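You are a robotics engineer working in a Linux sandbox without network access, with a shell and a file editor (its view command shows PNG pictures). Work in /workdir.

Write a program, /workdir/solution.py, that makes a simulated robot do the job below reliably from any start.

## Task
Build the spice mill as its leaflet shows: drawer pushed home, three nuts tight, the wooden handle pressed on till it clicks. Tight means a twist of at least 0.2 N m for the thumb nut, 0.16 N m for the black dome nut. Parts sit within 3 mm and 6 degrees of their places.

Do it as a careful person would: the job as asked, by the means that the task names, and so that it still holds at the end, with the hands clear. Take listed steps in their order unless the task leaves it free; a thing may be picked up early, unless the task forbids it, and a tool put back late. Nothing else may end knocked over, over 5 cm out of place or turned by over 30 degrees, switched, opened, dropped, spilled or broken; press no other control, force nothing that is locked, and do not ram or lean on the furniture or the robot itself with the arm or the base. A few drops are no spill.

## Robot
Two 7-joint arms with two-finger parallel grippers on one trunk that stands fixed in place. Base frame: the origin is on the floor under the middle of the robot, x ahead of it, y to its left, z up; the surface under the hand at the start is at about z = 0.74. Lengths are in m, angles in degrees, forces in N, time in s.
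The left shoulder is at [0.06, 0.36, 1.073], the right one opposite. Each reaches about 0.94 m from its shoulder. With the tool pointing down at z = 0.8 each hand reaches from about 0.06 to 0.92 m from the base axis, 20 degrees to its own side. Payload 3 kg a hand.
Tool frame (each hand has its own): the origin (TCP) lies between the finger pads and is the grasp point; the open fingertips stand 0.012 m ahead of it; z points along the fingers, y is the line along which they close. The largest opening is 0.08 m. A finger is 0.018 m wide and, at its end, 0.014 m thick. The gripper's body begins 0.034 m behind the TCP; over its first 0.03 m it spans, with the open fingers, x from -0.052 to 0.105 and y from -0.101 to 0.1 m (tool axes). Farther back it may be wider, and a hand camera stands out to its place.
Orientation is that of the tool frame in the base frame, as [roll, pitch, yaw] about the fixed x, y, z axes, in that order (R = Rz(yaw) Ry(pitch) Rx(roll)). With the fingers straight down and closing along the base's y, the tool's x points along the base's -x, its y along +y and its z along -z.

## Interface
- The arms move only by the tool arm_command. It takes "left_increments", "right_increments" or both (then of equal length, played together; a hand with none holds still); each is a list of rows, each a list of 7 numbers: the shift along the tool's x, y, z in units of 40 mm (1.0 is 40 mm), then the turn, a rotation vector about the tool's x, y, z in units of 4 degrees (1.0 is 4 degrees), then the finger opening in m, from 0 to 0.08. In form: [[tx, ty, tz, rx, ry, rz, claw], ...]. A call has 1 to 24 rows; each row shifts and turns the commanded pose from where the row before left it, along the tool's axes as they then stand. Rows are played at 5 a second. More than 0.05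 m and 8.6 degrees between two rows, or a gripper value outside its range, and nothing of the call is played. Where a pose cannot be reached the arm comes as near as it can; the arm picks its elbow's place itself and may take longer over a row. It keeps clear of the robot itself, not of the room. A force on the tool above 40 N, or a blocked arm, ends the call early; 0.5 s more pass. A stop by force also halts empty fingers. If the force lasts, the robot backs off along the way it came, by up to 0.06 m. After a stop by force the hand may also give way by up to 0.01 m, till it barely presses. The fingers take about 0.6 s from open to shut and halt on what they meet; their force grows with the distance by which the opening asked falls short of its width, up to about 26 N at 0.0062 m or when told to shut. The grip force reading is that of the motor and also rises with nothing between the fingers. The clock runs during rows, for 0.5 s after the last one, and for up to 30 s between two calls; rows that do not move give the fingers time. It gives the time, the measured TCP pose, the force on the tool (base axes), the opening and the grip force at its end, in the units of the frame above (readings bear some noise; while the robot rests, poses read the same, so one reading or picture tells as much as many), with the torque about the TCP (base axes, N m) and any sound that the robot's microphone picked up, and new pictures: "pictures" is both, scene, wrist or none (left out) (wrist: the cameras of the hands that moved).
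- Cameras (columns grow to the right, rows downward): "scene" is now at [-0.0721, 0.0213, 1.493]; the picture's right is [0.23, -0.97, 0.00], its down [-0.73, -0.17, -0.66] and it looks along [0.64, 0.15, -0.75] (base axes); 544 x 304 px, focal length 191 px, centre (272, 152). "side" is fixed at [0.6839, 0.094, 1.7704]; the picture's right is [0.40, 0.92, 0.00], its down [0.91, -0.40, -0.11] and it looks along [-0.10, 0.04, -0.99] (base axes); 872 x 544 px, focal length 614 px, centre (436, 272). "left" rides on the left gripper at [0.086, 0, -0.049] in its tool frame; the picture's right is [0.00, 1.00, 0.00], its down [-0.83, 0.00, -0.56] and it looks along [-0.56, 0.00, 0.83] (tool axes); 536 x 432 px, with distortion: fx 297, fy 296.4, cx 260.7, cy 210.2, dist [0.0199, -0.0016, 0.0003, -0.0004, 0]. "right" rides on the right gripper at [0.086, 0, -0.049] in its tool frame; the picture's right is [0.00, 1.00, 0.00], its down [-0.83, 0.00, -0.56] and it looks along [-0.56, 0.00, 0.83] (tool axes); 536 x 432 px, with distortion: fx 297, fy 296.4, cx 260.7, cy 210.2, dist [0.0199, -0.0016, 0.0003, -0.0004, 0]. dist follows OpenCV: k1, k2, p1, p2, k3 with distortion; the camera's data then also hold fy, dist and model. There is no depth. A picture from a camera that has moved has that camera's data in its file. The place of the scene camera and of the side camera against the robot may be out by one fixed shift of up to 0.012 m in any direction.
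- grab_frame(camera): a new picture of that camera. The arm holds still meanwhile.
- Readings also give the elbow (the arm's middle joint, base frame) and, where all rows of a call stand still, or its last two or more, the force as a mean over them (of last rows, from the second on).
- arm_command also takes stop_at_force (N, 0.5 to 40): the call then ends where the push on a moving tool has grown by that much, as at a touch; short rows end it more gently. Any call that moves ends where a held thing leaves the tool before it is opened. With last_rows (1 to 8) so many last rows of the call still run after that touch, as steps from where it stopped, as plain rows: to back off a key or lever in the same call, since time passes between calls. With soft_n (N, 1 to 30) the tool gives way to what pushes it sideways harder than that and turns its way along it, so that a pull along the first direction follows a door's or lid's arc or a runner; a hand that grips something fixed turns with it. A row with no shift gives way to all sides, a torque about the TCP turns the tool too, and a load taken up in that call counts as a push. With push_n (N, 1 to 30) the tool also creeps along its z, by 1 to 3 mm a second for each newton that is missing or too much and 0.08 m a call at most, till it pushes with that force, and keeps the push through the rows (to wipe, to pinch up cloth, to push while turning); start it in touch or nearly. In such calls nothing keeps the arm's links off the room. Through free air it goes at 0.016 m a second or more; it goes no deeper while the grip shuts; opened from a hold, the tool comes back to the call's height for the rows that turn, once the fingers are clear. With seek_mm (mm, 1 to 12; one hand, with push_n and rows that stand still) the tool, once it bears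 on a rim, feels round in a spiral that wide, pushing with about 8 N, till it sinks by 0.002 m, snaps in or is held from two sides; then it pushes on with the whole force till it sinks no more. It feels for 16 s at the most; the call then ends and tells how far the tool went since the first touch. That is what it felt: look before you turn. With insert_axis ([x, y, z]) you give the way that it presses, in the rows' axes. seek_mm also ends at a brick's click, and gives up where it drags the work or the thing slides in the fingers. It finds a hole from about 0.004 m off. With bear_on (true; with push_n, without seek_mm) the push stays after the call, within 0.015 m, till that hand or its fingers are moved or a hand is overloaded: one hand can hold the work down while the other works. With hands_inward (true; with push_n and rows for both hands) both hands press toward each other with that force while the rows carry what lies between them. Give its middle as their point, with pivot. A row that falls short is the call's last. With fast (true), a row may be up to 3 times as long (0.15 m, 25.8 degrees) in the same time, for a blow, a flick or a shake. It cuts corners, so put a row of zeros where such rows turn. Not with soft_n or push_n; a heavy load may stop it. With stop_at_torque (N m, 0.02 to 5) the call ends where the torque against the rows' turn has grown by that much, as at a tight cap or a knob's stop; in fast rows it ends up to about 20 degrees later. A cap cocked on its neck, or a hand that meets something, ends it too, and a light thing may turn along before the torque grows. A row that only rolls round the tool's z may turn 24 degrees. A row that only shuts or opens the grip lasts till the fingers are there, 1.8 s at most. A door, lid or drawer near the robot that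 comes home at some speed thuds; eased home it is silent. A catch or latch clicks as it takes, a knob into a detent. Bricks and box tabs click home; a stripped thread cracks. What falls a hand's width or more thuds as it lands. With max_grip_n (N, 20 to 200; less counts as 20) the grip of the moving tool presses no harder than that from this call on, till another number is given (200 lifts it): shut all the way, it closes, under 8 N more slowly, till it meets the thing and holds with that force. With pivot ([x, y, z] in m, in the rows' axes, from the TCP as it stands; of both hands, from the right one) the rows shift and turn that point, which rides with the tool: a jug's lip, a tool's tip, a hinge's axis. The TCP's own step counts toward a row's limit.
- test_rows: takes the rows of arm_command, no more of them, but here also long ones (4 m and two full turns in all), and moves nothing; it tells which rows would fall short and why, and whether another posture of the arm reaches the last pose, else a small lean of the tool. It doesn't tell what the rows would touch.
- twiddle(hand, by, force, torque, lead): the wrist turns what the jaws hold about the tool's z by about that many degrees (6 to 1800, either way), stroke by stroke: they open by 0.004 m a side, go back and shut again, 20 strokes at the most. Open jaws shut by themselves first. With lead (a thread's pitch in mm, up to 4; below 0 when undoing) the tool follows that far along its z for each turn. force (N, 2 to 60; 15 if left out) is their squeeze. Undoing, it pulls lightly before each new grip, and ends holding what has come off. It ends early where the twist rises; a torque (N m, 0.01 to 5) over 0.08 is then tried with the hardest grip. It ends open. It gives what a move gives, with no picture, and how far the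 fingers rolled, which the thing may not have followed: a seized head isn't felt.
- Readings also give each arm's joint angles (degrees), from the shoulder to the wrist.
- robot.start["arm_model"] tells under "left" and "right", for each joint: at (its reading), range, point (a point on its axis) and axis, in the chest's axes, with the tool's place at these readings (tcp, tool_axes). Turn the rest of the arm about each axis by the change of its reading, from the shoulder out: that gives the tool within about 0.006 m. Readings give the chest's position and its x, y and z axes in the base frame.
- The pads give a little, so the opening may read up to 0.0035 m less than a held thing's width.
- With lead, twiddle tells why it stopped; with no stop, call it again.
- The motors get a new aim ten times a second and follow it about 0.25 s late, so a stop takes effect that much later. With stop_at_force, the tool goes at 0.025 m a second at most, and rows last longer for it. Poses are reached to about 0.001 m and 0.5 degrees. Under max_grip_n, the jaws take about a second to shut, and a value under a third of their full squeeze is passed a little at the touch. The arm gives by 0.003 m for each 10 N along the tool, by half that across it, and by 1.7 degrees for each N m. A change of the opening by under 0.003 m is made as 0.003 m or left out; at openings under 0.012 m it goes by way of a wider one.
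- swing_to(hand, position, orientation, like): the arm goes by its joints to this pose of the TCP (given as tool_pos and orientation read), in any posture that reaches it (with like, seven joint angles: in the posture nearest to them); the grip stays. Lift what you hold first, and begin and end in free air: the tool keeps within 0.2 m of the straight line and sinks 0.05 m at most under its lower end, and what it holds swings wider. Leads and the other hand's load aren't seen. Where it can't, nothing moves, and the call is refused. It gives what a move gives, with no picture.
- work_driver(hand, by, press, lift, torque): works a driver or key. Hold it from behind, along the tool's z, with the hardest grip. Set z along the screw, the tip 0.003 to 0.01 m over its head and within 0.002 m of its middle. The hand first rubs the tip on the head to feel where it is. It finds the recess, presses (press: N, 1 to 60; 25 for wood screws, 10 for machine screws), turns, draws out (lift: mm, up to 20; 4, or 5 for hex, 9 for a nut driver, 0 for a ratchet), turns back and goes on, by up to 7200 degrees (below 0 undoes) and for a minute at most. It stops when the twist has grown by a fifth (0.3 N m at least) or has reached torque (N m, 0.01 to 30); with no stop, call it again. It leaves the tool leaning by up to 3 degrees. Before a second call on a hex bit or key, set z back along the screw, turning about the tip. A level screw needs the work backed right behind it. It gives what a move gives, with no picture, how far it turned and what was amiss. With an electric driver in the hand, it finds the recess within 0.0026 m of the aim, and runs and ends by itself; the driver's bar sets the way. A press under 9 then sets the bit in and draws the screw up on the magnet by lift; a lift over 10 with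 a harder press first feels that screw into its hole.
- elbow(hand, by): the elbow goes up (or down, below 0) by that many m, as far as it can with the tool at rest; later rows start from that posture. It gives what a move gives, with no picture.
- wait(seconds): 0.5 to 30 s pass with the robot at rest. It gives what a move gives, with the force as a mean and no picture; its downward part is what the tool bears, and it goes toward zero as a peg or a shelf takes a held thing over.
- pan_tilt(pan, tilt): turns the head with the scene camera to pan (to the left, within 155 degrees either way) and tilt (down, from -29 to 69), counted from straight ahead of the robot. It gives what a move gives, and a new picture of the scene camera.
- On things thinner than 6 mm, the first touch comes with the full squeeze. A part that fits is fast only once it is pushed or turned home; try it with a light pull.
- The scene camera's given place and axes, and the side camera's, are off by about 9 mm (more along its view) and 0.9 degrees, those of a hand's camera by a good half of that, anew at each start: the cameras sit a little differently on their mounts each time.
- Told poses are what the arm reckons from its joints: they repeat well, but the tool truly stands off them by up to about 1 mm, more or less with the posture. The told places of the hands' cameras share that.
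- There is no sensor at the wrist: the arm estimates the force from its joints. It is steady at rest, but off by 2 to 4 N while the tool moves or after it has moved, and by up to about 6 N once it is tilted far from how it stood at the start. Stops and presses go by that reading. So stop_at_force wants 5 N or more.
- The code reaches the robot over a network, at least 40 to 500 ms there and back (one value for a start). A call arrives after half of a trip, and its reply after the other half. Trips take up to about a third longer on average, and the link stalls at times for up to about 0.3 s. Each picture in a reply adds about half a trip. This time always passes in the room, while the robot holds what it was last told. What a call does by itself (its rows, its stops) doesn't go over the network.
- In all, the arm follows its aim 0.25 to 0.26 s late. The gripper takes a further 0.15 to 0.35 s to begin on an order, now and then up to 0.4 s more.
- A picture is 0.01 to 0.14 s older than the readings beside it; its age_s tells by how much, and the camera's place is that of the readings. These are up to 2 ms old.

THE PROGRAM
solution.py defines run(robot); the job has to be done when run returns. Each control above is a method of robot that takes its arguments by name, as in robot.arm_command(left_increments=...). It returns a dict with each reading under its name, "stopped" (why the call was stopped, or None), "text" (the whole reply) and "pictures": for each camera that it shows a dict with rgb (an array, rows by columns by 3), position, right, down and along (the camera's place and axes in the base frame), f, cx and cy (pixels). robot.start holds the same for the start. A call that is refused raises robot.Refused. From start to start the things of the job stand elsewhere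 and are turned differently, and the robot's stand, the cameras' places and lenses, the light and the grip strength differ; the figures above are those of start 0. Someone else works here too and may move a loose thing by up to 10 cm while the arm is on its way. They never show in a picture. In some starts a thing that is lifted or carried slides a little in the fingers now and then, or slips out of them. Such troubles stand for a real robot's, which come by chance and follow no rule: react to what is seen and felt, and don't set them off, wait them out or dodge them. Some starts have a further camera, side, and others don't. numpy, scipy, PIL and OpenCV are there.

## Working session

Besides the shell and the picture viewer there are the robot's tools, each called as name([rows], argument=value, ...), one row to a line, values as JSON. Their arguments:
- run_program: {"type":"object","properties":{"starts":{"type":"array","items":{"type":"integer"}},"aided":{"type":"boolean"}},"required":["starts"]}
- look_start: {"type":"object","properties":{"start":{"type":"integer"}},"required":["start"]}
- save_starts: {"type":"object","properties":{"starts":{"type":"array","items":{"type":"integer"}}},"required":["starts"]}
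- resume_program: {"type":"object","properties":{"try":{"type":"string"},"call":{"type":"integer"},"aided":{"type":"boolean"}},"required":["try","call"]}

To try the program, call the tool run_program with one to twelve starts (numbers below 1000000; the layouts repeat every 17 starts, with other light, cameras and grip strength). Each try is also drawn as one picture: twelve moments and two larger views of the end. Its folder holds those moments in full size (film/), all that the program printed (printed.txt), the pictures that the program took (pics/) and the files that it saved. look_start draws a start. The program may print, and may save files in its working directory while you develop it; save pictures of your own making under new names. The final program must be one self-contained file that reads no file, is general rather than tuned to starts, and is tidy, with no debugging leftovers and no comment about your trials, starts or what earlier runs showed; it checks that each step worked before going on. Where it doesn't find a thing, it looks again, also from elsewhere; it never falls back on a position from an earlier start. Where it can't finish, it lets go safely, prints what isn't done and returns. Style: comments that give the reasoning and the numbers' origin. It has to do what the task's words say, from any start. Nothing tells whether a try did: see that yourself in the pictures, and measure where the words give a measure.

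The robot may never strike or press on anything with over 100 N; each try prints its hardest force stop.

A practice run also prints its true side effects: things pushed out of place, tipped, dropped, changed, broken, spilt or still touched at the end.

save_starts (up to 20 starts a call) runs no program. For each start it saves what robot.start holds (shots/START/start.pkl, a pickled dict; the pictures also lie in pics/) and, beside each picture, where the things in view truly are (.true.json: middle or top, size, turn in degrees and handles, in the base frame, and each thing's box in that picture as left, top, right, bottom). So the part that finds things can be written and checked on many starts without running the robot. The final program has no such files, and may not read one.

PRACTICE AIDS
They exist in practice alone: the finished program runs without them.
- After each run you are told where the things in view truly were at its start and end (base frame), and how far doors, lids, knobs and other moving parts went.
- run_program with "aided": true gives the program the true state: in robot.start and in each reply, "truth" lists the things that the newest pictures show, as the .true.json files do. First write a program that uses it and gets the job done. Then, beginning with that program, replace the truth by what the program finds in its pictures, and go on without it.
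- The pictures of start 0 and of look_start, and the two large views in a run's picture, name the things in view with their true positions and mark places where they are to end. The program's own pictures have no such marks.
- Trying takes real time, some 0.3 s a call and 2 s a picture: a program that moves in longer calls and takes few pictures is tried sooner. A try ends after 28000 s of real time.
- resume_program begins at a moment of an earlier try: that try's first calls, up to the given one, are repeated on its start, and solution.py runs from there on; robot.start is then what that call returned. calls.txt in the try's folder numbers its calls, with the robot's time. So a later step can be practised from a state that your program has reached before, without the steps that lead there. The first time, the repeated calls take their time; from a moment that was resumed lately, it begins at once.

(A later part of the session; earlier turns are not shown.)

```bash
cd /workdir && cat src/j_build.py
```

```text
# ---------------------------------------------------------------------------
# The job.  Each piece of work may be begun anew after a failure: it first
# looks at how far things have got.
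# ---------------------------------------------------------------------------

ATTEMPTS = 6
THREAD = 2160            # the nuts take six turns of 1 mm
ARM_OF_CRANK = 0.0835    # from the spindle to the pin


class Builder(Hands):
    near = None    # the arm that has just let go of a part on the mill
    finished = 0   # how many pieces of work on that part are done

    def inspect(self, arm, step):
        """Looks at the mill; returns how far the step's part is from its seat, in mm along the seat's axes."""
        view, part = arm.look(), self.fitted(step.kind.name)
        self.measure_mill([view])
        if not self.measure([part], [view], step.slack, part.pose):
            raise Trouble(f"the {part.name} does not show on the mill")
        return (inv(self.fitted(step.on).pose @ step.seat) @ part.pose)[:3, 3] / MM

    def settle_case(self):
        """Moves the case if the drawer or the hands lack room where it stands."""
        for _ in range(3):
            move = self.case_move()
            if not move:
                return
            self.move_case(*move)

    def move_case(self, grasp, way, path):
        arm = self.go(way)
        arm.grip(0)
        self.measure_mill([arm.look()])
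        tool = self.case @ grasp.pose
        arm.exit = 0, tool @ HOVER
        arm.move(tool @ mm(z=-20))
        if arm.feel(tool) > 2 * MM or abs(arm.grip(0.08) - grasp.width) > 4 * MM:
            raise Trouble("the fingers found no hold in the case")
        # One run of rows that ends as high as it began, since the arm sags under the case.
        stops = [tool, *(T @ grasp.pose for T in path)]
        stopped = arm.rows([tool] + [T for a, b in zip(stops, stops[1:]) for T in steps_to(a, b, 6 * MM)] + stops[-1:] * 2)
        self.mill[0].pose = arm.tool @ inv(grasp.pose) if stopped else path[-1]
        arm.exit = 0, arm.tool @ HOVER
        arm.leave()
        if stopped:
            raise Trouble(f"the case did not get to its place: {stopped}")
        self.measure_mill([arm.look()])

    def push_drawer(self, step):
        drawer = self.fitted("drawer")
        knob = (inv(self.case) @ drawer.pose @ mm(64.5))[0, 3] / MM
        way = self.to_knob(self.relief(drawer), knob)
        arm = self.go(way)
        start, end = (inv(self.case) @ T for T in (way.hover @ inv(HOVER), way.tool))
        for pushes in range(4):
            # From in front a picture gives the drawer's depth to 3 mm only, so the push goes on till it
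            # is stopped, or else so far beyond home that the case slides.
            if self.inspect(arm, step)[0] < 4 and pushes:
                drawer.pose = self.case @ step.seat
                return
            arm.exit = 0, self.case @ start @ HOVER
            arm.move(self.case @ start)
            arm.exit = 0, self.case @ end @ HOVER
            drawer.pose = self.case @ shift(max(0, arm.feel(self.case @ mm(-3.5) @ end, 3 * MM, 15) - 5 * MM)) @ step.seat
            arm.move(shift(*6 * MM * self.case[:3, 0]) @ arm.tool)
            arm.leave()
        raise Trouble("the drawer is not home")

    def screw(self, way, step, tighten, alone=True):
        """Sets the fingers round a nut, has it tightened, and checks that it is at its seat."""
        arm, nut, grasp = self.go(way, alone), self.fitted(step.kind.name), KINDS["nut"].grasps[0]
        held = inv(self.case @ step.seat) @ way.tool
        self.inspect(arm, step)
        tool = self.case @ mm(z=max(0, THREAD - nut.turned) / 360) @ step.seat @ held
        arm.exit = grasp.opening, tool @ HOVER
        arm.move(tool @ mm(z=-30))
        if arm.feel(tool, 3 * MM, 8) > 3 * MM:
            raise Trouble(f"the fingers met something on their way to the {nut.name}")
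        tight = tighten(arm, nut)
        nut.pose = self.case @ step.seat
        arm.exit = grasp.opening, arm.tool @ HOVER
        arm.leave()
        height = self.inspect(arm, step)[2]   # good to about 1.5 mm
        if height > 2.5 or not tight:
            nut.turned = min(nut.turned, THREAD - 360 * np.clip(height, 0, 6))
            raise Trouble(f"the {nut.name} is not tight on its seat")
        nut.pose = self.case @ step.seat
        return arm

    @staticmethod
    def spin(arm, nut, till=THREAD + 900):
        """Spins a nut on till it has made so many degrees in all, or is tight; returns whether it is.
        The wrist's feeling is rough, so a twist that rises before the thread's end has to do so thrice."""
        stalls = 0
        for _ in range(10):
            if nut.turned > till - 20:
                break
            # 0.3 N m is half as much again as a thumb nut needs, for the same reason.
            stopped = arm.call("twiddle", hand=arm.side, by=min(1080, till - nut.turned), lead=1, force=30, torque=0.3)
            nut.turned += arm.reading["fingers rolled"]
            stalls = stalls + 1 if stopped and arm.reading["fingers rolled"] < 40 else 0
            if "twist" in str(stopped) and nut.turned > THREAD - 80 or stalls == 3:
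                return True
        return False

    def tighten_nut(self, step):
        self.screw(self.to_nut(self.relief(self.fitted("nut")), self.case @ step.seat, self.arms), step, self.spin)

    @property
    def crank_heading(self):
        return yaw_of(inv(self.case) @ self.fitted("crank").pose)

    def see_crank(self, arm):
        view, crank = arm.look(), self.fitted("crank")
        self.measure_mill([view])
        handle = [part for part in self.mill if part.name == "handle"]
        if not self.measure([crank, *handle], [view], CRANK_SLACK, crank.pose):
            raise Trouble("the crank does not show on the mill")

    def tighten_dome(self, step):
        """The spindle turns freely, so one hand holds the crank back while the other turns the nut."""
        crank = self.case @ mm(z=133) @ rz(self.crank_heading)
        _, fork, way = self.to_fork(self.relief(self.fitted("crank"), self.fitted("dome")), crank) or (0, None, None)
        holder = self.go(fork)
        holder.exit = fork.opening, fork.tool @ mm(z=-60)
        holder.move(fork.tool @ mm(z=-30))
        if holder.feel(fork.tool, 3 * MM, 8) > 4 * MM:
            raise Trouble("the fingers met the crank's end")
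        self.park(self.screw(way, step, self.wrench, alone=False))
        holder.leave()

    def wrench(self, arm, nut):
        """Quick strokes overshoot and could force the spindle's square round in the crank.  So the dome nut's last
        half turn is made in small steps, and the twist is read from the crank's push on the hand that holds it."""
        def twist():
            return ARM_OF_CRANK * np.dot(arm.reading[self.other_arm(arm).side + "_mean force"], self.fitted("crank").pose[:3, 1])

        self.spin(arm, nut, THREAD - 120)
        arm.call("wait", seconds=1)
        zero, felt = twist(), 0
        for count in range(60):
            ahead = arm.signs[6] * (arm.joints[6] - JOINT_RANGE[6].mean())
            if not count or ahead > 120:   # a new grip, with room for the last joint to turn
                arm.grip(KINDS["dome"].grasps[0].opening)
                arm.move(arm.tool @ rz(-np.clip(ahead + 60, 0, 170)))
                arm.grip(0)
            # Once seated, the twist grows by 0.0125 N m a degree.
            angle = 12 if felt < 0.05 else 4
            end = arm.tool @ mm(z=angle / 360) @ rz(angle)
            arm.rows([arm.tool, *steps_to(arm.tool, end, MM), *[end] * 4])
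            nut.turned, felt = nut.turned + angle, abs(twist() - zero)
            if felt > 0.23:
                # Turning back takes the spindle's square to the middle of its play in the crank.
                arm.rows(arm.tool @ rz(np.linspace(0, -10, 6)))
                return True
        return False

    def aim_crank(self, step=None):
        """Turns the crank to the drawer's end by its hub and the dome nut together, which loosens nothing."""
        for _ in range(3):
            crank, dome = self.fitted("crank"), self.fitted("dome")
            relief, heading = self.relief(crank, dome), self.crank_heading
            grasps = [mm(z=133) @ fingertips(6, spin=spin) for spin in (0, 90, 180, 270)]
            tools = [[self.case @ rz(angle) @ grasp for angle in np.linspace(heading, 0, 5)] for grasp in grasps]
            way = cheapest(relief.way(arm, [path[0] @ HOVER, *path, path[-1] @ HOVER], 0.038, tool=path[0])
                           for arm in self.arms for path in tools)
            arm = self.go(way)
            grasp = inv(self.case @ rz(heading)) @ way.tool
            self.see_crank(arm)
            heading = self.crank_heading
            if abs(heading) < 2:
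                return
            tool = self.case @ rz(heading) @ grasp
            arm.exit = way.opening, tool @ HOVER
            arm.move(tool @ mm(z=-30))
            if arm.feel(tool, 3 * MM, 8) > 2.5 * MM or abs(arm.grip(0) - 0.0245) > 3 * MM:
                raise Trouble("the fingers did not close on the crank's hub")
            arm.exit = way.opening, self.case @ grasp @ HOVER
            arm.move(self.case @ grasp)
            crank.pose = self.case @ mm(z=133)
            arm.leave()
            self.see_crank(arm)
            if abs(self.crank_heading) < 3:
                return
        raise Trouble("the crank does not stay at the drawer's end")

    def press_handle(self, step):
        """Presses with shut fingertips.  The crank gives by 4 degrees till it lies on the thumb nut, and the
        handle clicks only when it stands along its pin, so the tips go with it and then feel to either side."""
        if any(arm.heard for arm in self.arms):
            return
        handle, crank = self.fitted("handle"), self.fitted("crank")
        relief = self.relief(handle, crank)
        tools = crank.pose @ step.leave @ rz(HEADINGS) @ fingertips(36)
        way = cheapest(relief.way(arm, [tool @ HOVER, tool @ mm(z=10)], 0, tool=tool) for arm in self.arms for tool in tools)
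        arm = self.go(way)
        held = inv(crank.pose) @ way.tool
        self.see_crank(arm)
        self.check(step, arm)
        level = self.case @ mm(z=133) @ rz(self.crank_heading)
        bent = level @ mm(z=5) @ ry(4) @ mm(z=-5) @ held
        arm.exit = 0, level @ held @ HOVER
        arm.move(level @ held @ mm(z=-8))
        arm.rows([arm.tool, level @ held, *steps_to(level @ held, bent @ mm(z=2), 2 * MM)])
        for force, x, y in (26, 0, 0), (30, 1.5, 0), (30, -1.5, 0), (30, 0, 1.5), (30, 0, -1.5):
            aside = shift(*level[:3, :3] @ [x * MM, y * MM, 0]) @ arm.tool
            if not arm.heard:
                arm.rows([arm.tool, *[aside] * 12, *[arm.tool] * 2], push_n=force)
        arm.line(level @ held @ mm(z=-12), 3 * MM)   # the arm's give comes off this way back
        arm.leave()
        if not arm.heard:
            raise Trouble("the handle has not clicked")

    def check(self, step, arm=None):
        """Sees that the part went as far as it should.  If not, it counts as loose again."""
        arm = arm or self.near or self.go(self.to_nut(self.relief(), self.case @ mm(z=175), self.arms))
        part, off = self.fitted(step.kind.name), self.inspect(arm, step) - (inv(step.seat) @ step.leave)[:3, 3] / MM
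        if off[2] > 2.5 + step.slack[2]:
            self.things.append(self.mill.pop())
            raise Trouble(f"the {part.name} stands {off[2]:.0f} mm too high")
        if part.name in ("crank", "dome"):
            self.see_crank(arm)
        elif part.name != "drawer":   # its seat places it more truly than a picture can
            part.pose = self.fitted(step.on).pose @ step.leave

    def build(self, step):
        self.near = None
        if len(self.mill) < STEPS.index(step) + 2:
            if step.kind.name == "drawer":
                self.settle_case()
            elif step.kind.name == "handle":
                self.aim_crank()
            self.near, self.finished = self.fetch(step), 0
            self.arms[0].heard = self.arms[1].heard = False
            self.insert(self.near, step)
        works = {"drawer": [self.check, self.push_drawer], "nut": [self.check, self.tighten_nut],
                 "dome": [self.check, self.tighten_dome], "handle": [self.press_handle, self.aim_crank]}
        for work in works.get(step.kind.name, [self.check])[self.finished:]:
            work(step)
            self.finished += 1

    def recover(self):
        """Backs out, sees afresh where everything is, and empties the hands."""
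        for arm in self.arms:
            arm.leave()
        self.survey()
        for arm in self.arms:
            if arm.load:
                self.set_down(arm, self.spare_places(arm.load))

    def persist(self, step):
        for self.failures in range(ATTEMPTS):
            try:
                if self.failures or not self.mill:
                    self.recover()
                self.build(step)
                return True
            except Trouble as trouble:
                print(f"Attempt {self.failures + 1} at the {step.kind.name} failed: {trouble}.")
                self.upset |= {step.kind, self.touched}
        return False

    def rest(self):
        for arm in self.arms:
            try:
                arm.leave()
                if arm.load:
                    self.set_down(arm, self.spare_places(arm.load))
                self.park(arm)
            except Trouble as trouble:
                print(f"The {arm.side} arm stays where it is: {trouble}.")


def run(robot):
    builder, left = Builder(robot), list(STEPS)
    while left and builder.persist(left[0]):
        left.pop(0)
    builder.rest()
    print("Not done: " + ", ".join(step.kind.name for step in left) if left else "The mill is built.")
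```

```bash
cd /workdir && cat src/a_head.py src/b_geom.py src/d_parts.py
```

```text
"""Builds the spice mill in the twelve steps of its leaflet.

The hand cameras survey the table, which calibrates them, shows the parts and
gives a map of all else that stands there.  Each part is then looked at from
close by, gripped, measured in the fingers, lowered onto the mill by feel and
looked at again.  A step that fails is begun anew from a fresh look.
"""
from functools import cached_property, lru_cache, wraps
from itertools import product

import cv2
import numpy as np
from numpy.linalg import inv, norm
from scipy.optimize import least_squares
from scipy.spatial.transform import Rotation

MM = 0.001
TABLE = 0.74   # as the task gives it; the survey measures it anew


class Trouble(Exception):
    """A step went otherwise than planned."""


class Refusal(Trouble):
    """The robot would not make a move."""


# ---------------------------------------------------------------------------
# Poses are 4 x 4 matrices; lengths are in m and angles in degrees.
# ---------------------------------------------------------------------------

def turn(axis, angle):
    """Rotation about the axis 0, 1 or 2; an array of angles gives a stack."""
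    a = np.radians(angle)
    i, j = (axis + 1) % 3, (axis + 2) % 3
    T = np.tile(np.eye(4), np.shape(a) + (1, 1))
    T[..., i, i] = T[..., j, j] = np.cos(a)
    T[..., j, i] = np.sin(a)
    T[..., i, j] = -np.sin(a)
    return T


def rx(angle):
    return turn(0, angle)


def ry(angle):
    return turn(1, angle)


def rz(angle):
    return turn(2, angle)


def shift(x=0.0, y=0.0, z=0.0):
    T = np.eye(4)
    T[:3, 3] = x, y, z
    return T


def mm(x=0.0, y=0.0, z=0.0):
    return shift(x * MM, y * MM, z * MM)


def pose(position, rotation):
    T = shift(*position)
    T[:3, :3] = rotation
    return T


def twist(v):
    """The pose of a shift v[:3] with a rotation vector v[3:] (radians)."""
    T = np.tile(np.eye(4), v.shape[:-1] + (1, 1))
    T[..., :3, :3], T[..., :3, 3] = Rotation.from_rotvec(v[..., 3:]).as_matrix(), v[..., :3]
    return T


def apply(T, points):
    return points @ np.swapaxes(T[..., :3, :3], -1, -2) + T[..., None, :3, 3]


def rotvec(T):
    return Rotation.from_matrix(T[:3, :3]).as_rotvec()


def angle_of(T):
    return np.degrees(norm(rotvec(T)))


def yaw_of(T):
    return np.degrees(np.arctan2(T[1, 0], T[0, 0]))


def tilt_of(T):
    return np.degrees(np.arccos(np.clip(T[2, 2], -1, 1)))


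def apart(A, B):
    return norm(A[:3, 3] - B[:3, 3])


def wrap(angle, period=360):
    return (angle + period / 2) % period - period / 2


def unit(v):
    return v / np.maximum(norm(v, axis=-1, keepdims=True), 1e-12)


def between(A, B, share):
    """The pose part of the way from A to B, straight and turning evenly."""
    T = A @ twist(np.r_[0, 0, 0, share * rotvec(inv(A) @ B)])
    T[:3, 3] = A[:3, 3] + share * (B[:3, 3] - A[:3, 3])
    return T


def steps_to(A, B, step):
    """Poses after A up to B, at most `step` and 5 degrees apart."""
    count = 1 + int(max(apart(A, B) / step, angle_of(inv(A) @ B) / 5))
    return [between(A, B, (k + 1) / count) for k in range(count)]


DOWN = ry(180)   # fingers down, closing along y, camera on the robot's side
# ---------------------------------------------------------------------------
# The kit.  Sizes were measured in close pictures of the parts.  Each origin
# is the middle of the underside; the case's +x is its open end.
# ---------------------------------------------------------------------------

CASE = Shape([Box((-78, 78), (-55, 55), (0, 12), "black"), Box((-72, 72), (-47.5, 47.5), (12, 50), "walnut"),
              Box((-78, 78), (-55, 55), (50, 64), "walnut")]
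             + [Lathe([(0, 64), (6, 64), (6, 105), (3, 105), (3, 124), (0, 124)], "steel", mm(x)) for x in (-64, 64)],
             [Box((-40, 90), (-28, 28), (12, 50)), rod(23.4, 56, 64), rod(4.3, 50, 56)], step=3)
DRAWER = Shape([Box((-63.5, 38), (-27.5, 27.5), (0, 35.5), "wood"), Box((38, 44.4), (-27.5, 27.5), (0, 35.5), "walnut"),
                Lathe([(0, 44.4), (4, 44.4), (4, 55.5), (8.5, 55.5), (8.5, 64.5), (0, 64.5)], "brass",
                      mm(z=17.7) @ ry(90))],
               [Box((-60, 34.5), (-24, 24), (3, 35.5))], step=3)
RING = Shape([tube(17.2, 22.7, 0, 21, "iron")])
SPINDLE = Shape([Lathe([(0, 0), (4, 0), (4, 8), (15.6, 8), (8.2, 25), (0, 25)], "iron"), rod(4, 25, 82, "steel"),
                 Box((-3, 3), (-3, 3), (82, 91), "steel"), rod(3, 91, 103.5, "steel")])
HOPPER = Shape([Lathe([(23.5, 0), (29, 0), (29, 14), (46, 38), (46, 40), (43, 40), (22, 15), (22, 13)], "copper")], step=3)
BAR = Shape([Box((-76, 76), (-11, 11), (0, 8), "black")], [rod(4.6, 0, 8), rod(3.9, 0, 8, at=mm(-64)), rod(3.9, 0, 8, at=mm(64))])
NUT = Shape([Lathe([(4, 0), (7.3, 0), (7.3, 5.2), (12.9, 5.2), (12.9, 15), (4, 15)], "brass")])
WASHER = Shape([tube(5, 13, 0, 4, "white")])
COLLAR = Shape([tube(4.7, 12.3, 0, 15, None), tube(4.7, 12.3, 15, 15.5, "steel")])
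CRANK = Shape([Box((-12, 12), (-12, 12), (0, 10), "red"), Box((12, 91), (-7, 7), (0, 4), "red"), rod(3, 4, 22, "steel", mm(83.5))],
              [Box((-3.4, 3.4), (-3.4, 3.4), (0, 10))])
DOME = Shape([Lathe([(3, 0), (12.7, 0), (12.7, 12), (11.5, 16.5), (9.5, 18.5), (6.5, 20.5), (3.5, 21.6), (0, 22), (0, 15), (3, 15)], "black")])
HANDLE = Shape([Lathe([(2.8, 0), (9, 0), (9, 18.5), (14, 22.65), (14, 31), (13.4, 33), (12.3, 34.5), (10.5, 35.5), (0, 36), (0, 20), (2.8, 20)], "wood")])
REST = Shape([Box((-35, -25), (-80, 80), (0, 14), "wood"), Box((25, 35), (-80, 80), (0, 14), "wood"), Box((-25, 25), (-7, 7), (0, 7), "wood")], step=3)
HOLDER = Shape([Box((-25, 25), (-25, 25), (0, 18), "wood")], [rod(5, 0, 18)], step=3)


def lying(shape, height, roll=0.0, pitch=0.0):
    """The pose of a shape that is rolled and pitched, with its middle so many mm above the table."""
    return mm(z=height) @ ry(pitch) @ rx(roll) @ shift(*-shape.middle)


def on_side(a, b):
    """The pose of a round part that lies on two (radius, height) points of its outline, the first at the origin."""
    return ry(np.degrees(np.arctan2(b[1] - a[1], b[0] - a[0]))) @ mm(-a[0], 0, -a[1])


class Grasp:
    """The tool's pose in a part's frame, and the part's width there in mm.
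    A grasp that is not `firm` serves only to move the part about on the table."""

    def __init__(self, pose, width, cost=0.0, firm=True, room=10):
        self.pose, self.width, self.cost, self.firm = pose, width * MM, cost, firm
        self.opening = (width + room) * MM


def fingertips(tip, lean=0, x=0, spin=0):
    """The tool with its fingertips' lowest corner `tip` mm up.  A positive lean lifts the camera."""
    a = np.radians(lean)
    return mm(x, 0, tip + 12 * np.cos(a) + 9 * abs(np.sin(a))) @ rz(spin) @ ry(lean) @ DOWN


def pinches(width, tip, leans, x=0, spins=(0,), cost=0, firm=True):
    return [Grasp(fingertips(tip, lean, x, spin), width, cost + (lean / 25) ** 2, firm) for lean in leans for spin in spins]


def round_pinches(width, tip):
    """Beyond these leans the camera or the hand's back would meet the table.  Out of
    a tight corner, a round part is taken off its middle by fingers that are hardly open."""
    return (pinches(width, tip, (0, 15, -12, -21, 28, 40, 50))
            + [Grasp(fingertips(tip, lean, x), width, 6, False, 6) for lean in (0, -21, 28, 50) for x in (-5, 5)])


def side_pinches(rest, width, x, slants=((50, 0), (40, 0), (-21, 180), (25, 0), (0, 0), (0, 180), (25, 180))):
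    """Pinches of a part that lies on its side.  To stand it up, the hand has to lean both there and on the mill."""
    return [Grasp(inv(rest) @ fingertips(1.5, lean, x, spin), width, 6 + rank / 2) for rank, (lean, spin) in enumerate(slants)]


def pin_pinches():
    """The crank's pin between the fingertips, which may lean to either side of the crank by as much as it has rolled over."""
    return [Grasp(mm(83.5, 0, 5 + 9 * abs(np.sin(np.radians(lean)))) @ rz(spin) @ ry(lean) @ DOWN @ mm(z=-12), 6, 3 + abs(lean) / 50, False)
            for lean in (0, 19, -19, 38, 52) for spin in (90, 270)]


class Kind:
    """`period` is the turn after which a part looks the same (0 if it is round).  `rests` are the ways it may
    lie about, and `tumbles` further ones after a mishap.  A find needs the `least` evidence,
    which is about half of what such a part shows in a survey."""

    def __init__(self, name, shape, period, grasps=(), rests=(np.eye(4),), tumbles=(), count=1, least=0.3):
        self.name, self.shape, self.period, self.count, self.least = name, shape, period, count, least
        self.grasps = sorted(grasps, key=lambda grasp: grasp.cost)
        self.rests, self.tumbles = ([shift(*-apply(T, shape.middle[None])[0, :2]) @ T for T in poses] for poses in (rests, tumbles))
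        self.turns = rz(np.arange(0, 360, period or 15))


class Thing:
    def __init__(self, kind, pose):
        self.kind, self.name, self.shape, self.pose = kind, kind.name, kind.shape, pose
        self.turned = 0   # how far a nut has been screwed on

    @property
    def middle(self):
        return apply(self.pose, self.shape.middle[None])[0]

    @property
    def doubt(self):
        """How far it may be from where the finder puts it, in mm and degrees.  The crank may lean on other things."""
        heading = 3 if self.kind.period else 8 if tilt_of(self.pose) > 20 else 0
        return np.array((2, 2, 3, 8, 6, 4) if self.name == "crank" else (2, 2, 0, 0, 0, heading), float)


# Fingers stay clear of what a part sinks into or is laid on, and the palm stays above the spindle's top.
HANDLE_LIES, SPINDLE_LIES = on_side((9, 0), (14, 22.65)), on_side((15.6, 8), (3, 103.5))
NUT_LIES, DOME_LIES = on_side((12.9, 5.2), (12.9, 15)), on_side((12.7, 0), (12.7, 12))
ON_RAILS = np.eye(4), mm(z=14)
KINDS = {kind.name: kind for kind in (
    Kind("case", CASE, 180, least=0.2),
    # The hopper is wider than the jaws, so it is pinched by its wall, which slopes by 36 degrees.
    Kind("hopper", HOPPER, 0, [Grasp(mm(0, -45, 40) @ rx(36) @ rz(spin) @ DOWN, 6.5) for spin in (0, 180)],
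         tumbles=[on_side((29, 0), (46, 38))], least=0.2),
    Kind("drawer", DRAWER, 360, pinches(56, 15, (-20, -12), 34, (180,)) + pinches(56, 15, (30, 42), 34, cost=1)
         + pinches(56, 15, (0, 30), -5, (0, 180), 3) + pinches(10, 27.5, (0, 25), 39.5, (90, 270), 4, False), least=0.17),
    Kind("bar", BAR, 180, pinches(22, 1.2, (0, 15), 40, (180,)) + pinches(22, 1.2, (0, 15, 37), 40, cost=0.5), ON_RAILS),
    # A crank that has rolled over is held by its pin, or by the ends of its hub above the arm, and laid flat.
    Kind("crank", CRANK, 360, pinches(24, 2, (0, 15, -15, 28, 40)) + pinches(24, 2, (0, 15, -15, 28, 40, 50), spins=(180,)) + pinches(14, 1, (0, 25), 45, (0, 180), 3)
         + pin_pinches() + pinches(24, 5, (0, 20, -20, 37, -37), spins=(90, 270), cost=3, firm=False),
         [lying(CRANK, *way) for way in ((11,), (26,), (21, 0, 11), (15, 38), (15, -38), (22, 38, -8), (22, -38, -8))], least=0.26),
    # At 37 degrees a corner of the fingertip is right under the grasp point.
    Kind("washer", WASHER, 0, pinches(25.5, 1, (0, 37)), ON_RAILS),
    Kind("ring", RING, 0, round_pinches(45.5, 10), least=0.26),
    Kind("nut", NUT, 0, round_pinches(26.6, 4.5) + side_pinches(NUT_LIES, 26.6, 7), tumbles=[NUT_LIES, on_side((7.3, 0), (12.9, 5.2))], count=2),
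    Kind("spindle", SPINDLE, 0, round_pinches(8, 63) + side_pinches(SPINDLE_LIES, 8, 44),
         tumbles=[SPINDLE_LIES, on_side((4, 0), (15.6, 5.2))], least=0.17),
    Kind("dome", DOME, 0, round_pinches(25.4, 3) + side_pinches(DOME_LIES, 25.4, 12), tumbles=[DOME_LIES]),
    Kind("collar", COLLAR, 0, round_pinches(24.6, 4), least=0.2),
    Kind("rest", REST, 180, least=0.2),
    Kind("holder", HOLDER, 90, least=0.2),
    # The handle lies on its head and the end of its stem, so the hand leans both there and on the mill.
    Kind("handle", HANDLE, 0, [Grasp(mm(z=27) @ ry(lean) @ DOWN @ mm(z=-2.5), 28, cost)
                               for lean, cost in ((-52, 0), (52, 0.5), (-66, 1), (66, 1.5), (-38, 1), (38, 1.5), (-78, 3), (78, 3), (-105, 4), (105, 4))]
         + side_pinches(HANDLE_LIES, 38, 15.6, product((0, 25), (90, 270))), [HANDLE_LIES], [np.eye(4)], least=0.24),
)}


class Step:
    """A part's seat in the frame of what it goes `on`, the pose in which the hand lets go of it, and the way in mm
    back from there to where it is clear of the mill.  `slack` is its play when let go, in mm and degrees."""

    def __init__(self, name, seat, back, leave=np.eye(4), sweeps=((0, 0),), slack=(0.5, 0.5, 2, 0, 0, 0), on="case"):
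        self.kind, self.seat, self.leave = KINDS[name], seat, leave @ seat
        self.sweeps, self.swivel, self.slack, self.on = sweeps, np.abs(sweeps).max(), slack, on
        self.back = np.array(back if np.ndim(back) else (0, 0, back)) * MM


# The leaflet's order.  Nuts slide on till 6 mm over their seats, where the thread begins.  A sweep is the
# turn in which a part is set on and that to which it is then swivelled: the bar has two studs to meet, and
# the crank's square hole, with 15 degrees of play, must drop over the square somewhere within 77 degrees.
CRANK_SLACK = (0.5, 0.5, 1.5, 1, 4, 6)
STEPS = [
    Step("drawer", mm(30, 0, 12), (64, 0, 0), mm(48, 0, 1), slack=(3, 0.7, 0.5, 0, 0, 1)),
    Step("ring", mm(z=56), 8),
    Step("spindle", mm(z=51), 27, slack=(0.3, 0.3, 2, 1, 1, 0)),
    Step("hopper", mm(z=64), 92),
    Step("bar", mm(z=105), 51, sweeps=((0, 0), (1.3, 1.3), (-1.3, -1.3))),
    Step("nut", mm(64, 0, 113), 6.4, mm(z=5.6)),
    Step("nut", mm(-64, 0, 113), 6.4, mm(z=5.6)),
    Step("washer", mm(z=113), 43),
    Step("collar", mm(z=117), 39),
    Step("crank", mm(z=133), 23, sweeps=((-39, 38),), slack=CRANK_SLACK),
    Step("dome", mm(z=143), 7, mm(z=6)),
    Step("handle", mm(83.5, 0, 4), 16, mm(z=2), slack=(0.7, 0.7, 4, 0, 0, 0), on="crank"),
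]
```

```bash
cd /workdir && cat src/f_arm.py src/h_plan.py
```

```text
# ---------------------------------------------------------------------------
# The arms.  Link lengths and joint ranges are those of robot.start["arm_model"].
# ---------------------------------------------------------------------------

UPPER_ARM = np.array([0.0825, 0, 0.316])
FOREARM = np.array([-0.0825, 0, 0.384])
WRIST, HAND = 0.088, 0.207
JOINT_RANGE = np.array([[-164, 164], [-99, 99], [-164, 164], [6, 174], [-164, 164], [-33, 179], [-209, 119]])

# Balls (x, y, z, radius in mm) that cover the right arm's links, by the frame they ride on.  The left arm is its mirror image.
BALLS = {
    0: [(0, 0, 130, 65), (0, 0, 210, 65)],
    1: [(-82, 0, -60, 65), (0, -55, 0, 62), (0, 55, 0, 62)],
    2: [(-82, 0, 90, 62), (-82, 0, 170, 62)],
    3: [(0, 55, -160, 48), (0, 85, -110, 35), (0, 90, -60, 38), (0, 80, 0, 55)],
    4: [(0, 0, 0, 58), (-88, 0, -25, 55), (-88, 0, 25, 52)],
    5: [(0, 0, -135, 50), (0, -58, -120, 36), (0, 58, -120, 36)],
}
HAND_BALLS = np.array([(0, -55, -65, 55), (0, 55, -65, 55), (80, 0, -50, 35), (0, 0, -10, 35)]) * MM
COMPASS = unit(np.array([d for d in product((-1, 0, 1), (-1, 0, 1), (-1, 0)) if any(d)]))

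# The gripper, from the task's figures and the hand cameras' view of the fingers.
PALM = Shape([Box((-28, 28), (-102, 102), (-100, -34)), Box((-52, -28), (-22, 22), (-100, -45)),
              Box((28, 68), (-12, 12), (-62, -34)), Box((68, 107), (-18, 18), (-72, -32))], step=6)
PALM_POINTS = np.vstack([PALM.skin[:, :3], PALM.edges[::2, :3]])
FINGER = [((-9, 9), (0, 14), (-6, 12)), ((-10, 10), (7, 21), (-15, -6)),
          ((-10, 10), (12, 27), (-24, -15)), ((-10, 10), (18, 33), (-34, -24))]


@lru_cache(None)
def fingers(opening):
    """The shape of both fingers at an opening in whole mm."""
    return Shape([Box(x, sorted(side * (opening / 2 + np.array(y))), z)
                  for x, y, z in FINGER for side in (-1, 1)], step=5)


def finger_points(opening):
    return fingers(round(opening / MM)).edges[:, :3]


def placed(balls, frame):
    centres = apply(frame, balls[:, :3])
    return np.concatenate([centres, np.broadcast_to(balls[:, 3:], centres[..., :1].shape)], -1)


class Arm:
    def __init__(self, robot, side):
        self.robot, self.side, self.reading = robot, side, robot.start
        self.outward = 1 if side == "left" else -1
        # The left arm counts its odd joints the other way round.
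        self.signs = np.where(np.arange(7) % 2, 1, -self.outward)
        self.tool, self.claw = self.read_tool, self.opening
        self.shoulder = np.zeros(3)
        self.shoulder = self.tool[:3, 3] - self.frames(self.joints)[-1][:3, 3]
        self.park = shift(0.3, 0.36 * self.outward, 1.15) @ DOWN
        self.park_joints = min(self.postures(self.park), key=self.strain)
        self.mount, self.cast = np.eye(4), None   # the camera's true place against its told one, and its colour cast
        self.cameras = []                         # its told places against the tool's
        self.load = self.grasp = None             # the thing held, and how
        self.exit = None                          # the opening and the pose by which to leave a tight place
        self.heard = False

    @property
    def read_tool(self):
        rotation = Rotation.from_euler("xyz", self.reading[self.side + "_orientation"], degrees=True)
        return pose(self.reading[self.side + "_tool_pos"], rotation.as_matrix())

    @property
    def joints(self):
        return np.array(self.reading[self.side + "_joint angles"])

    @property
    def opening(self):
        return self.reading[self.side + "_gripper_width"]

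    def frames(self, joints):
        """Upper arm, elbow before and after its joint, wrist likewise, and tool."""
        q = joints * self.signs
        frames = [shift(*self.shoulder) @ rz(q[..., 0]) @ ry(q[..., 1])]
        frames.append(frames[-1] @ rz(q[..., 2]) @ shift(*UPPER_ARM))
        frames.append(frames[-1] @ ry(q[..., 3]))
        frames.append(frames[-1] @ shift(*FOREARM) @ rz(q[..., 4]))
        frames.append(frames[-1] @ ry(q[..., 5]))
        frames.append(frames[-1] @ shift(-WRIST) @ rz(q[..., 6]) @ shift(z=HAND))
        return frames

    def balls(self, joints):
        frames = self.frames(joints)
        return np.concatenate([placed(np.array(balls) * MM * [1, -self.outward, 1, 1], frames[k])
                               for k, balls in BALLS.items()], -2)

    def bulk(self, joints):
        return np.concatenate([self.balls(joints), placed(HAND_BALLS, self.frames(joints)[-1])], -2)

    def postures(self, tool):
        """All postures that reach a pose, in closed form for each angle of the last joint."""
        q7 = np.arange(*JOINT_RANGE[6], 2.0) * self.signs[6]
        wrist = tool @ shift(z=-HAND) @ rz(-q7) @ shift(WRIST)
        reach = np.einsum("nji,nj->ni", wrist[:, :3, :3], wrist[:, :3, 3] - self.shoulder)
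        a, b = norm(UPPER_ARM), norm(FOREARM)
        with np.errstate(invalid="ignore"):
            q4 = np.degrees(np.arccos(((reach ** 2).sum(1) - a * a - b * b) / (2 * a * b))
                            + np.arctan2(*UPPER_ARM[::2]) - np.arctan2(*FOREARM[::2]))
            along = (ry(-q4)[:, :3, :3] @ UPPER_ARM + FOREARM)[:, 2]
            half = np.degrees(np.arccos(along / np.hypot(reach[:, 0], reach[:, 2])))
        found = []
        for bend, flip in product((1, -1), repeat=2):
            q6 = np.degrees(np.arctan2(-reach[:, 0], reach[:, 2])) + bend * half
            x, y, _ = np.einsum("nij,nj->in", ry(q6)[:, :3, :3], reach)
            q5 = 180 - np.degrees(np.arctan2(y, x))
            R = wrist @ ry(-q6) @ rz(-q5) @ ry(-q4)
            q123 = np.degrees([np.arctan2(flip * R[:, 1, 2], flip * R[:, 0, 2]),
                               flip * np.arccos(np.clip(R[:, 2, 2], -1, 1)),
                               np.arctan2(flip * R[:, 2, 1], -flip * R[:, 2, 0])])
            found.append(np.c_[q123.T, q4, q5, q6, q7] * self.signs)
        middle = JOINT_RANGE.mean(1)
        q = middle + wrap(np.vstack(found) - middle)
        # Rows need some play at each joint; at 26 degrees the elbow is straight.
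        return q[(self.play(q) > 6).all(1) & (q[:, 3] > 42)]

    def follow(self, joints, tool):
        """For each of these postures the nearest that reaches the pose; NaN where none is near."""
        postures = np.vstack([self.postures(tool), np.full(7, 1e3)])
        nearest = postures[norm(joints[..., None, :] - postures, axis=-1).argmin(-1)]
        return np.where(np.abs(nearest - joints).max(-1, keepdims=True) < 60, nearest, np.nan)

    @staticmethod
    def play(joints):
        return np.minimum(joints - JOINT_RANGE[:, 0], JOINT_RANGE[:, 1] - joints)

    def strain(self, joints):
        """Small for an upright elbow that is well bent, and joints far from their ends."""
        ease = ((joints[..., [0, 2, 4]] / [90, 45, 140]) ** 2).sum(-1)
        cramp = (np.maximum(0, 1 - self.play(joints) / 25) ** 2).sum(-1)
        return ease + 2 * cramp + np.maximum(0, (70 - joints[..., 3]) / 20) ** 2

    def call(self, control, **arguments):
        try:
            self.reading = getattr(self.robot, control)(**arguments)
        except self.robot.Refused as refusal:
            raise Refusal(f"the {self.side} arm refused: {refusal}") from None
        self.tool = self.read_tool
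        self.heard |= any(word in str(self.reading.get("heard")) for word in ("snap", "click"))
        if self.load and (self.opening < self.grasp.width / 2 or "left the tool" in str(self.reading["stopped"])):
            name, self.load = self.load.name, None
            raise Trouble(f"the {name} slipped out of the fingers")
        return self.reading["stopped"]

    def swing(self, joints, tool, halvings=2):
        """swing_to has its own idea of what is clear; where it finds no way, it is led along this one by halves."""
        angles = Rotation.from_matrix(tool[:3, :3]).as_euler("xyz", degrees=True)
        try:
            if self.call("swing_to", hand=self.side, position=tool[:3, 3].tolist(), orientation=angles.tolist(), like=joints.tolist()):
                raise Trouble(f"the {self.side} arm's swing ended early: {self.reading['stopped']}")
        except Refusal:
            if not halvings:
                raise
            middle = (self.joints + joints) / 2
            self.swing(middle, self.frames(middle)[-1], halvings - 1)
            self.swing(joints, tool, halvings - 1)

    def rows(self, poses, **options):
        """Plays the steps from pose to pose; returns why they stopped, if they did."""
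        steps = [inv(a) @ b for a, b in zip(poses, poses[1:])]
        rows = [[*(s[:3, 3] / 0.04).tolist(), *(np.degrees(rotvec(s)) / 4).tolist(), self.claw] for s in steps]
        for first in range(0, len(rows), 24):
            if self.call("arm_command", **{self.side + "_increments": rows[first:first + 24]}, **options):
                return self.reading["stopped"]
        if apart(self.tool, poses[-1]) < 1.5 * MM:   # steps are truer than the reading, which is noisy
            self.tool = poses[-1]
        return None

    def line(self, goal, step=12 * MM, **options):
        return self.rows([self.tool, *steps_to(self.tool, goal, step), goal], **options)

    def move(self, goal, step=12 * MM):
        """A straight move through free air."""
        if self.line(goal, step) or apart(self.tool, goal) > 8 * MM:
            raise Trouble(f"the {self.side} arm fell short of its aim: {self.reading['stopped']}")

    def feel(self, goal, step=2 * MM, force=6):
        """A slow move that ends at a touch; returns how far short of the goal it ended."""
        self.line(goal, step, stop_at_force=force)
        return apart(self.tool, goal)

    def grip(self, opening):
        if abs(opening - self.claw) > MM or abs(opening - self.opening) > 3 * MM:
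            self.claw = float(np.clip(opening, 0, 0.08))
            self.rows([self.tool] * 2)
        return self.opening

    def leave(self):
        """Backs out of a tight place, letting go of all but a load."""
        if self.exit:
            (opening, goal), self.exit = self.exit, None
            if not self.load:
                self.grip(opening)
            self.move(goal)

    def look(self):
        """A picture.  The camera's told place is steadier than the tool's, so it gives the tool's too."""
        view = View(self.robot.grab_frame(camera=self.side)["pictures"][self.side], self)
        offset = inv(self.read_tool @ CAMERA) @ view.told
        self.cameras.append(np.r_[offset[:3, 3], rotvec(offset)])
        self.tool = view.told @ inv(CAMERA @ twist(np.mean(self.cameras, 0)))
        return view
# ---------------------------------------------------------------------------
# Planning: which hand takes a thing how, and where there is room for it.
# ---------------------------------------------------------------------------

HOVER = mm(z=-75)   # from this far back the camera looks straight at the grasp point
LIFT = np.array([0, 0, 0.01])
HEADINGS = np.arange(0, 360, 15)
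MIDDLE = np.array([0.5, 0.03, TABLE])   # where both arms reach easily

# The case is lifted from inside its recess, with the palm slanting between the posts.
CASE_GRASPS = [Grasp(fingertips(57.5, spin=spin), 15) for spin in (45, 135, 225, 315)]
CASE_FOOT = np.vstack([CASE.edges[CASE.edges[:, 2] == 0, :3], CASE.skin[::40, :3] * [1, 1, 0]])


def drawer_path(case):
    step = STEPS[0]
    return np.vstack([apply(case @ shift(*share * step.back) @ step.leave, DRAWER.edges[::3, :3]) for share in (0, 0.5, 1.2)])


def uncovered(relief, part):
    return relief.clears(skin_toward(part, part.middle + [0, 0, 9])[0], 0, -4)


class Planner:
    def __init__(self, robot):
        self.arms = [Arm(robot, side) for side in ("left", "right")]
        self.things = []   # what lies about
        self.mill = []     # the case and the parts that sit on it
        self.touched, self.upset = None, set()   # the kind of part last touched, and those that may have tumbled
        # Till the table has been seen, the arms keep high and hardly wider than they stand at first.
        width = max(0.52, *(np.abs(arm.bulk(arm.joints)[:, 1]).max() + 0.06 for arm in self.arms)) + 0.04
        wide = np.abs(GRID.points(*np.indices(GRID.shape))[..., 1]) > width
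        self.table, self.scenery = ~wide, np.where(wide, 2, CEILING - 0.02).astype(np.float32)
        self.failures, self.dice = 0, np.random.default_rng(0)
        self.used = []   # the grasps that have been made

    @property
    def case(self):
        return self.mill[0].pose

    def fitted(self, name):
        return [part for part in self.mill if part.name == name][-1]

    def loose(self, name):
        return [thing for thing in self.things if thing.name == name]

    def rests(self, kind):
        return kind.rests + kind.tumbles * (kind in self.upset)

    def others(self, *things):
        return [thing for thing in self.things + self.mill if thing not in things]

    def other_arm(self, arm):
        return self.arms[arm is self.arms[0]]

    def relief(self, *without):
        """After a failure, chance has a say in the costs, so that another way is tried."""
        return Relief(np.maximum(self.scenery, heights(self.others(*without), GRID)), self.arms,
                      lambda: self.failures * self.dice.random())

    @staticmethod
    def to_part(relief, arm, part, grasp):
        tools = part.pose @ part.kind.turns @ grasp.pose
        return cheapest(relief.way(arm, [tool @ HOVER, tool], grasp.opening) for tool in tools)

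    @staticmethod
    def to_goal(relief, arm, goals, grasp, back, swivel=0):
        """The way in with the part, and out again without it.  `goals` are poses of the part with a cost each."""
        ways = []
        for goal, cost in goals:
            tool = goal @ grasp.pose
            entry = shift(*back + 12 * MM * unit(back)) @ tool
            above = [mm(z=150) @ entry] * int(back[2] < MM)   # the drawer would hide the case from the camera
            turned = [goal @ rz(share * swivel) @ grasp.pose for share in (1, 0, -1, 0) if swivel]
            ways.append(relief.way(arm, [*above, entry, tool, *turned, tool @ HOVER], grasp.opening, cost, tool))
        return cheapest(ways)

    def transfer(self, part, goals, back, swivel=0):
        """The cheapest grasp in which one hand can both take the part and bring it to a goal, with the way to the part."""
        relief, best = self.relief(part), (np.inf, None)
        if not uncovered(relief, part):
            return None
        for grasp, arm in product(part.kind.grasps, self.arms):
            cost = grasp.cost + 0.5 * self.failures * self.used.count(grasp)
            there = cost < best[0] and (grasp.firm or back is LIFT) and self.to_part(relief, arm, part, grasp)
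            on = there and cost + there.cost < best[0] and self.to_goal(relief, arm, goals, grasp, back, swivel)
            if on and cost + there.cost + on.cost < best[0]:
                best = cost + there.cost + on.cost, (grasp, there)
        return best[1]

    def goals(self, step):
        """The poses in which a part may be left on the mill, and the way back from them."""
        turns = [(turn, 0) for turn in step.kind.turns]
        if step.kind.name == "crank":
            turns = [(rz(heading), cost) for heading, cost in self.crank_headings()]
        base = self.fitted(step.on).pose
        return [(base @ step.leave @ turn, cost) for turn, cost in turns], base[:3, :3] @ step.back

    def spare_places(self, part):
        """Roomy patches of table that both hands reach, away from the mill; for each, the part's poses there."""
        free = np.uint8(self.table & (self.relief().top == 0))
        free[GRID.index(drawer_path(self.case))] = 0
        room = cv2.distanceTransform(free, cv2.DIST_L2, 5) * GRID.cell - part.shape.radius
        points = GRID.points(*np.indices(GRID.shape))
        merit = (np.minimum(room, 0.05) + np.minimum(norm(points - self.case[:3, 3], axis=2), 0.18) / 2
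                 - 0.6 * norm(points - MIDDLE, axis=2) ** 2 - (room < 0.01))
        spots = []
        while merit.max() > 0:
            spots.append(points[np.unravel_index(np.argmax(merit), GRID.shape)])
            merit[norm(points - spots[-1], axis=2) < 0.07] = 0
        return [shift(*spot) @ rz(HEADINGS[::2]) @ rest for rest in part.kind.rests[:1] + part.kind.tumbles[:1] for spot in spots]

    def can_take(self, part, *without):
        relief = self.relief(part, *without)
        return uncovered(relief, part) and any(self.to_part(relief, arm, part, grasp) for grasp in part.kind.grasps for arm in self.arms)

    def to_nut(self, relief, nut, arms, hand=True):
        """Straight down onto a nut whose underside ends at this pose, with room to spin the hand."""
        grasp = KINDS["nut"].grasps[0]
        tools = nut @ rz(HEADINGS) @ grasp.pose
        if relief.tightness(tools[::2], grasp.opening) == np.inf:
            return None
        return cheapest(relief.way(arm, [tool @ HOVER, tool], grasp.opening, hand=hand) for arm in arms for tool in tools[::2])

    def to_fork(self, relief, crank):
        """One hand's way to hold the crank's end between its fingers, lying level under the other, which turns the dome nut."""
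        pairs = []
        for arm, lean in product(self.arms, (80, 70)):
            tool = crank @ mm(83.5, 0, -2) @ ry(lean) @ rz(180) @ DOWN @ mm(z=-7)
            fork = relief.way(arm, [mm(z=20) @ tool @ mm(z=-60), tool @ mm(z=-30), tool], 0.02, (80 - lean) / 20)
            if fork:
                other = self.other_arm(arm)
                parked, relief.rivals[other] = relief.rivals[other], arm.bulk(arm.follow(fork.joints, tool))
                turn = self.to_nut(relief, crank @ mm(z=10), [other], hand=False)
                relief.rivals[other] = parked
                pairs += [(fork.cost + turn.cost, fork, turn)] if turn else []
        return min(pairs, key=lambda pair: pair[0], default=None)

    def crank_headings(self, enough=24):
        """Where the crank may point while the dome nut is tightened, the nearer to the drawer's end the better."""
        relief, found = self.relief(*(thing for thing in self.things if thing.kind.grasps and thing.name != "handle")), []
        for heading in sorted(wrap(HEADINGS), key=abs):
            pair = len(found) < enough and self.to_fork(relief, self.case @ mm(z=133) @ rz(heading))
            found += [(heading, pair[0] + abs(heading) / 60)] if pair else []
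        return found

    def to_knob(self, relief, x):
        """The way for shut fingers to push the drawer's knob from x mm before the case's middle till it is home."""
        ways = []
        for arm, (lean, spin) in product(self.arms, ((-26, 180), (-21, 180), (52, 0))):
            lead = 12 * abs(np.sin(np.radians(lean))) + 9 * np.cos(np.radians(lean))   # of the fingertips' front corner
            start, end = (self.case @ fingertips(20, lean, at + lead, spin) for at in (x + 8, 94.5))
            ways.append(relief.way(arm, [start @ HOVER, start, end], 0, lean > 0))
        return cheapest(ways)

    def awkwardness(self, drawer):
        """A cost for building the mill where the case now is; infinite if the drawer or the hands lack room."""
        if not self.relief(drawer, self.mill[0]).clears(drawer_path(self.case), 8, 4):
            return np.inf
        relief, (goals, back) = self.relief(drawer), self.goals(STEPS[0])
        ways = [self.to_knob(relief, 143), *(self.to_nut(relief, self.case @ mm(x, 0, 113), self.arms) for x in (64, -64)),
                cheapest(self.to_goal(relief, arm, goals, grasp, back) for grasp in drawer.kind.grasps for arm in self.arms)]
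        headings = self.crank_headings(4) if all(ways) else []
        if len(headings) < 2:
            return np.inf
        return sum(way.cost for way in ways) + min(cost for _, cost in headings) + 2 * (not self.transfer(drawer, goals, back))

    def hindered(self):
        """How many parts the growing mill would keep the hands from, each at its turn."""
        things, mill, count = self.things, self.mill, 0
        self.things, self.mill = list(things), list(mill)
        for step in STEPS:
            for part in self.loose(step.kind.name)[:1]:
                count += apart(part.pose, self.case) < 0.3 and not self.can_take(part) and self.can_take(part, *self.mill)
                self.things.remove(part)
            self.mill.append(Thing(step.kind, self.fitted(step.on).pose @ step.seat))
        self.things, self.mill = things, mill
        return count

    def case_places(self, drawer):
        """Free places for the case with room for the drawer, the near and central ones first."""
        case, start, tried = self.mill[0], self.case, []
        places = np.array([shift(x, y, TABLE) @ rz(heading) for x, y, heading in
                           product(np.arange(0.36, 0.7, 0.015), np.arange(-0.18, 0.32, 0.015), HEADINGS)])
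        for foot in CASE_FOOT[::12], CASE_FOOT:   # a few of its points sort out most places
            places = places[self.table[GRID.index(apply(places, foot))].all(1)]
            places = places[self.relief(case).clears(apply(places, foot), 12, -1)]
        places = places[self.relief(case, drawer).clears(apply(places, drawer_path(np.eye(4))[::5]), 10, 4)]
        turns = wrap(np.degrees(np.arctan2(places[:, 1, 0], places[:, 0, 0])) - yaw_of(start))
        costs = (norm(places[:, :3, 3] - start[:3, 3], axis=1) + 2 * norm(places[:, :3, 3] - MIDDLE, axis=1)) / 0.1 + np.abs(turns) / 60
        for place in places[np.argsort(costs)]:
            if len(tried) < 60 and not any(apart(place, T) < 0.04 and angle_of(inv(place) @ T) < 20 for T in tried):
                tried.append(place)
        return tried

    def carry(self, goal):
        """A grasp of the case, the way to it, and the case's poses on its short, low way to the goal."""
        start, relief = self.case, self.relief(self.mill[0])
        path = np.array([between(start, goal, share) for share in np.linspace(0, 1, 25)])
        # The arm sags by 5 mm under the case's 17 N.
        path = [*shift(z=relief.grown(6)[GRID.index(apply(path, CASE_FOOT))].max() + 15 * MM) @ path[::4], goal]
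        way = cheapest(relief.way(arm, [start @ grasp.pose @ HOVER, *np.array([start, *path]) @ grasp.pose], 0.016,
                                  tool=start @ grasp.pose) for arm in self.arms for grasp in CASE_GRASPS)
        return way and (Grasp(inv(start) @ way.tool, 15), way, path)

    def case_move(self):
        """How to carry the case to the best place for building; None if it stands there."""
        if not self.loose("drawer"):
            raise Trouble("the drawer is not in sight")
        drawer, case, start, best = self.loose("drawer")[0], self.mill[0], self.case, (np.inf, None)
        for goal in [start, *self.case_places(drawer)]:
            # A move has its price, and the case may end a few degrees off, so there must be room for that too.
            cost = (goal is not start) * (9 + apart(goal, start) / 0.1)
            turns = (0,) if goal is start else (-3, 3)
            for turn in turns:
                case.pose = goal @ rz(turn)
                cost += self.awkwardness(drawer) / len(turns) if cost < best[0] else 0
            cost += 12 * self.hindered() if cost < best[0] else 0
            case.pose = start
            move = None if goal is start or cost >= best[0] else self.carry(goal)
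            if cost < best[0] and (move or goal is start):
                best = cost, move
        if best[0] == np.inf:
            raise Trouble("there is no place for the case with room for the drawer")
        return best[1]
```

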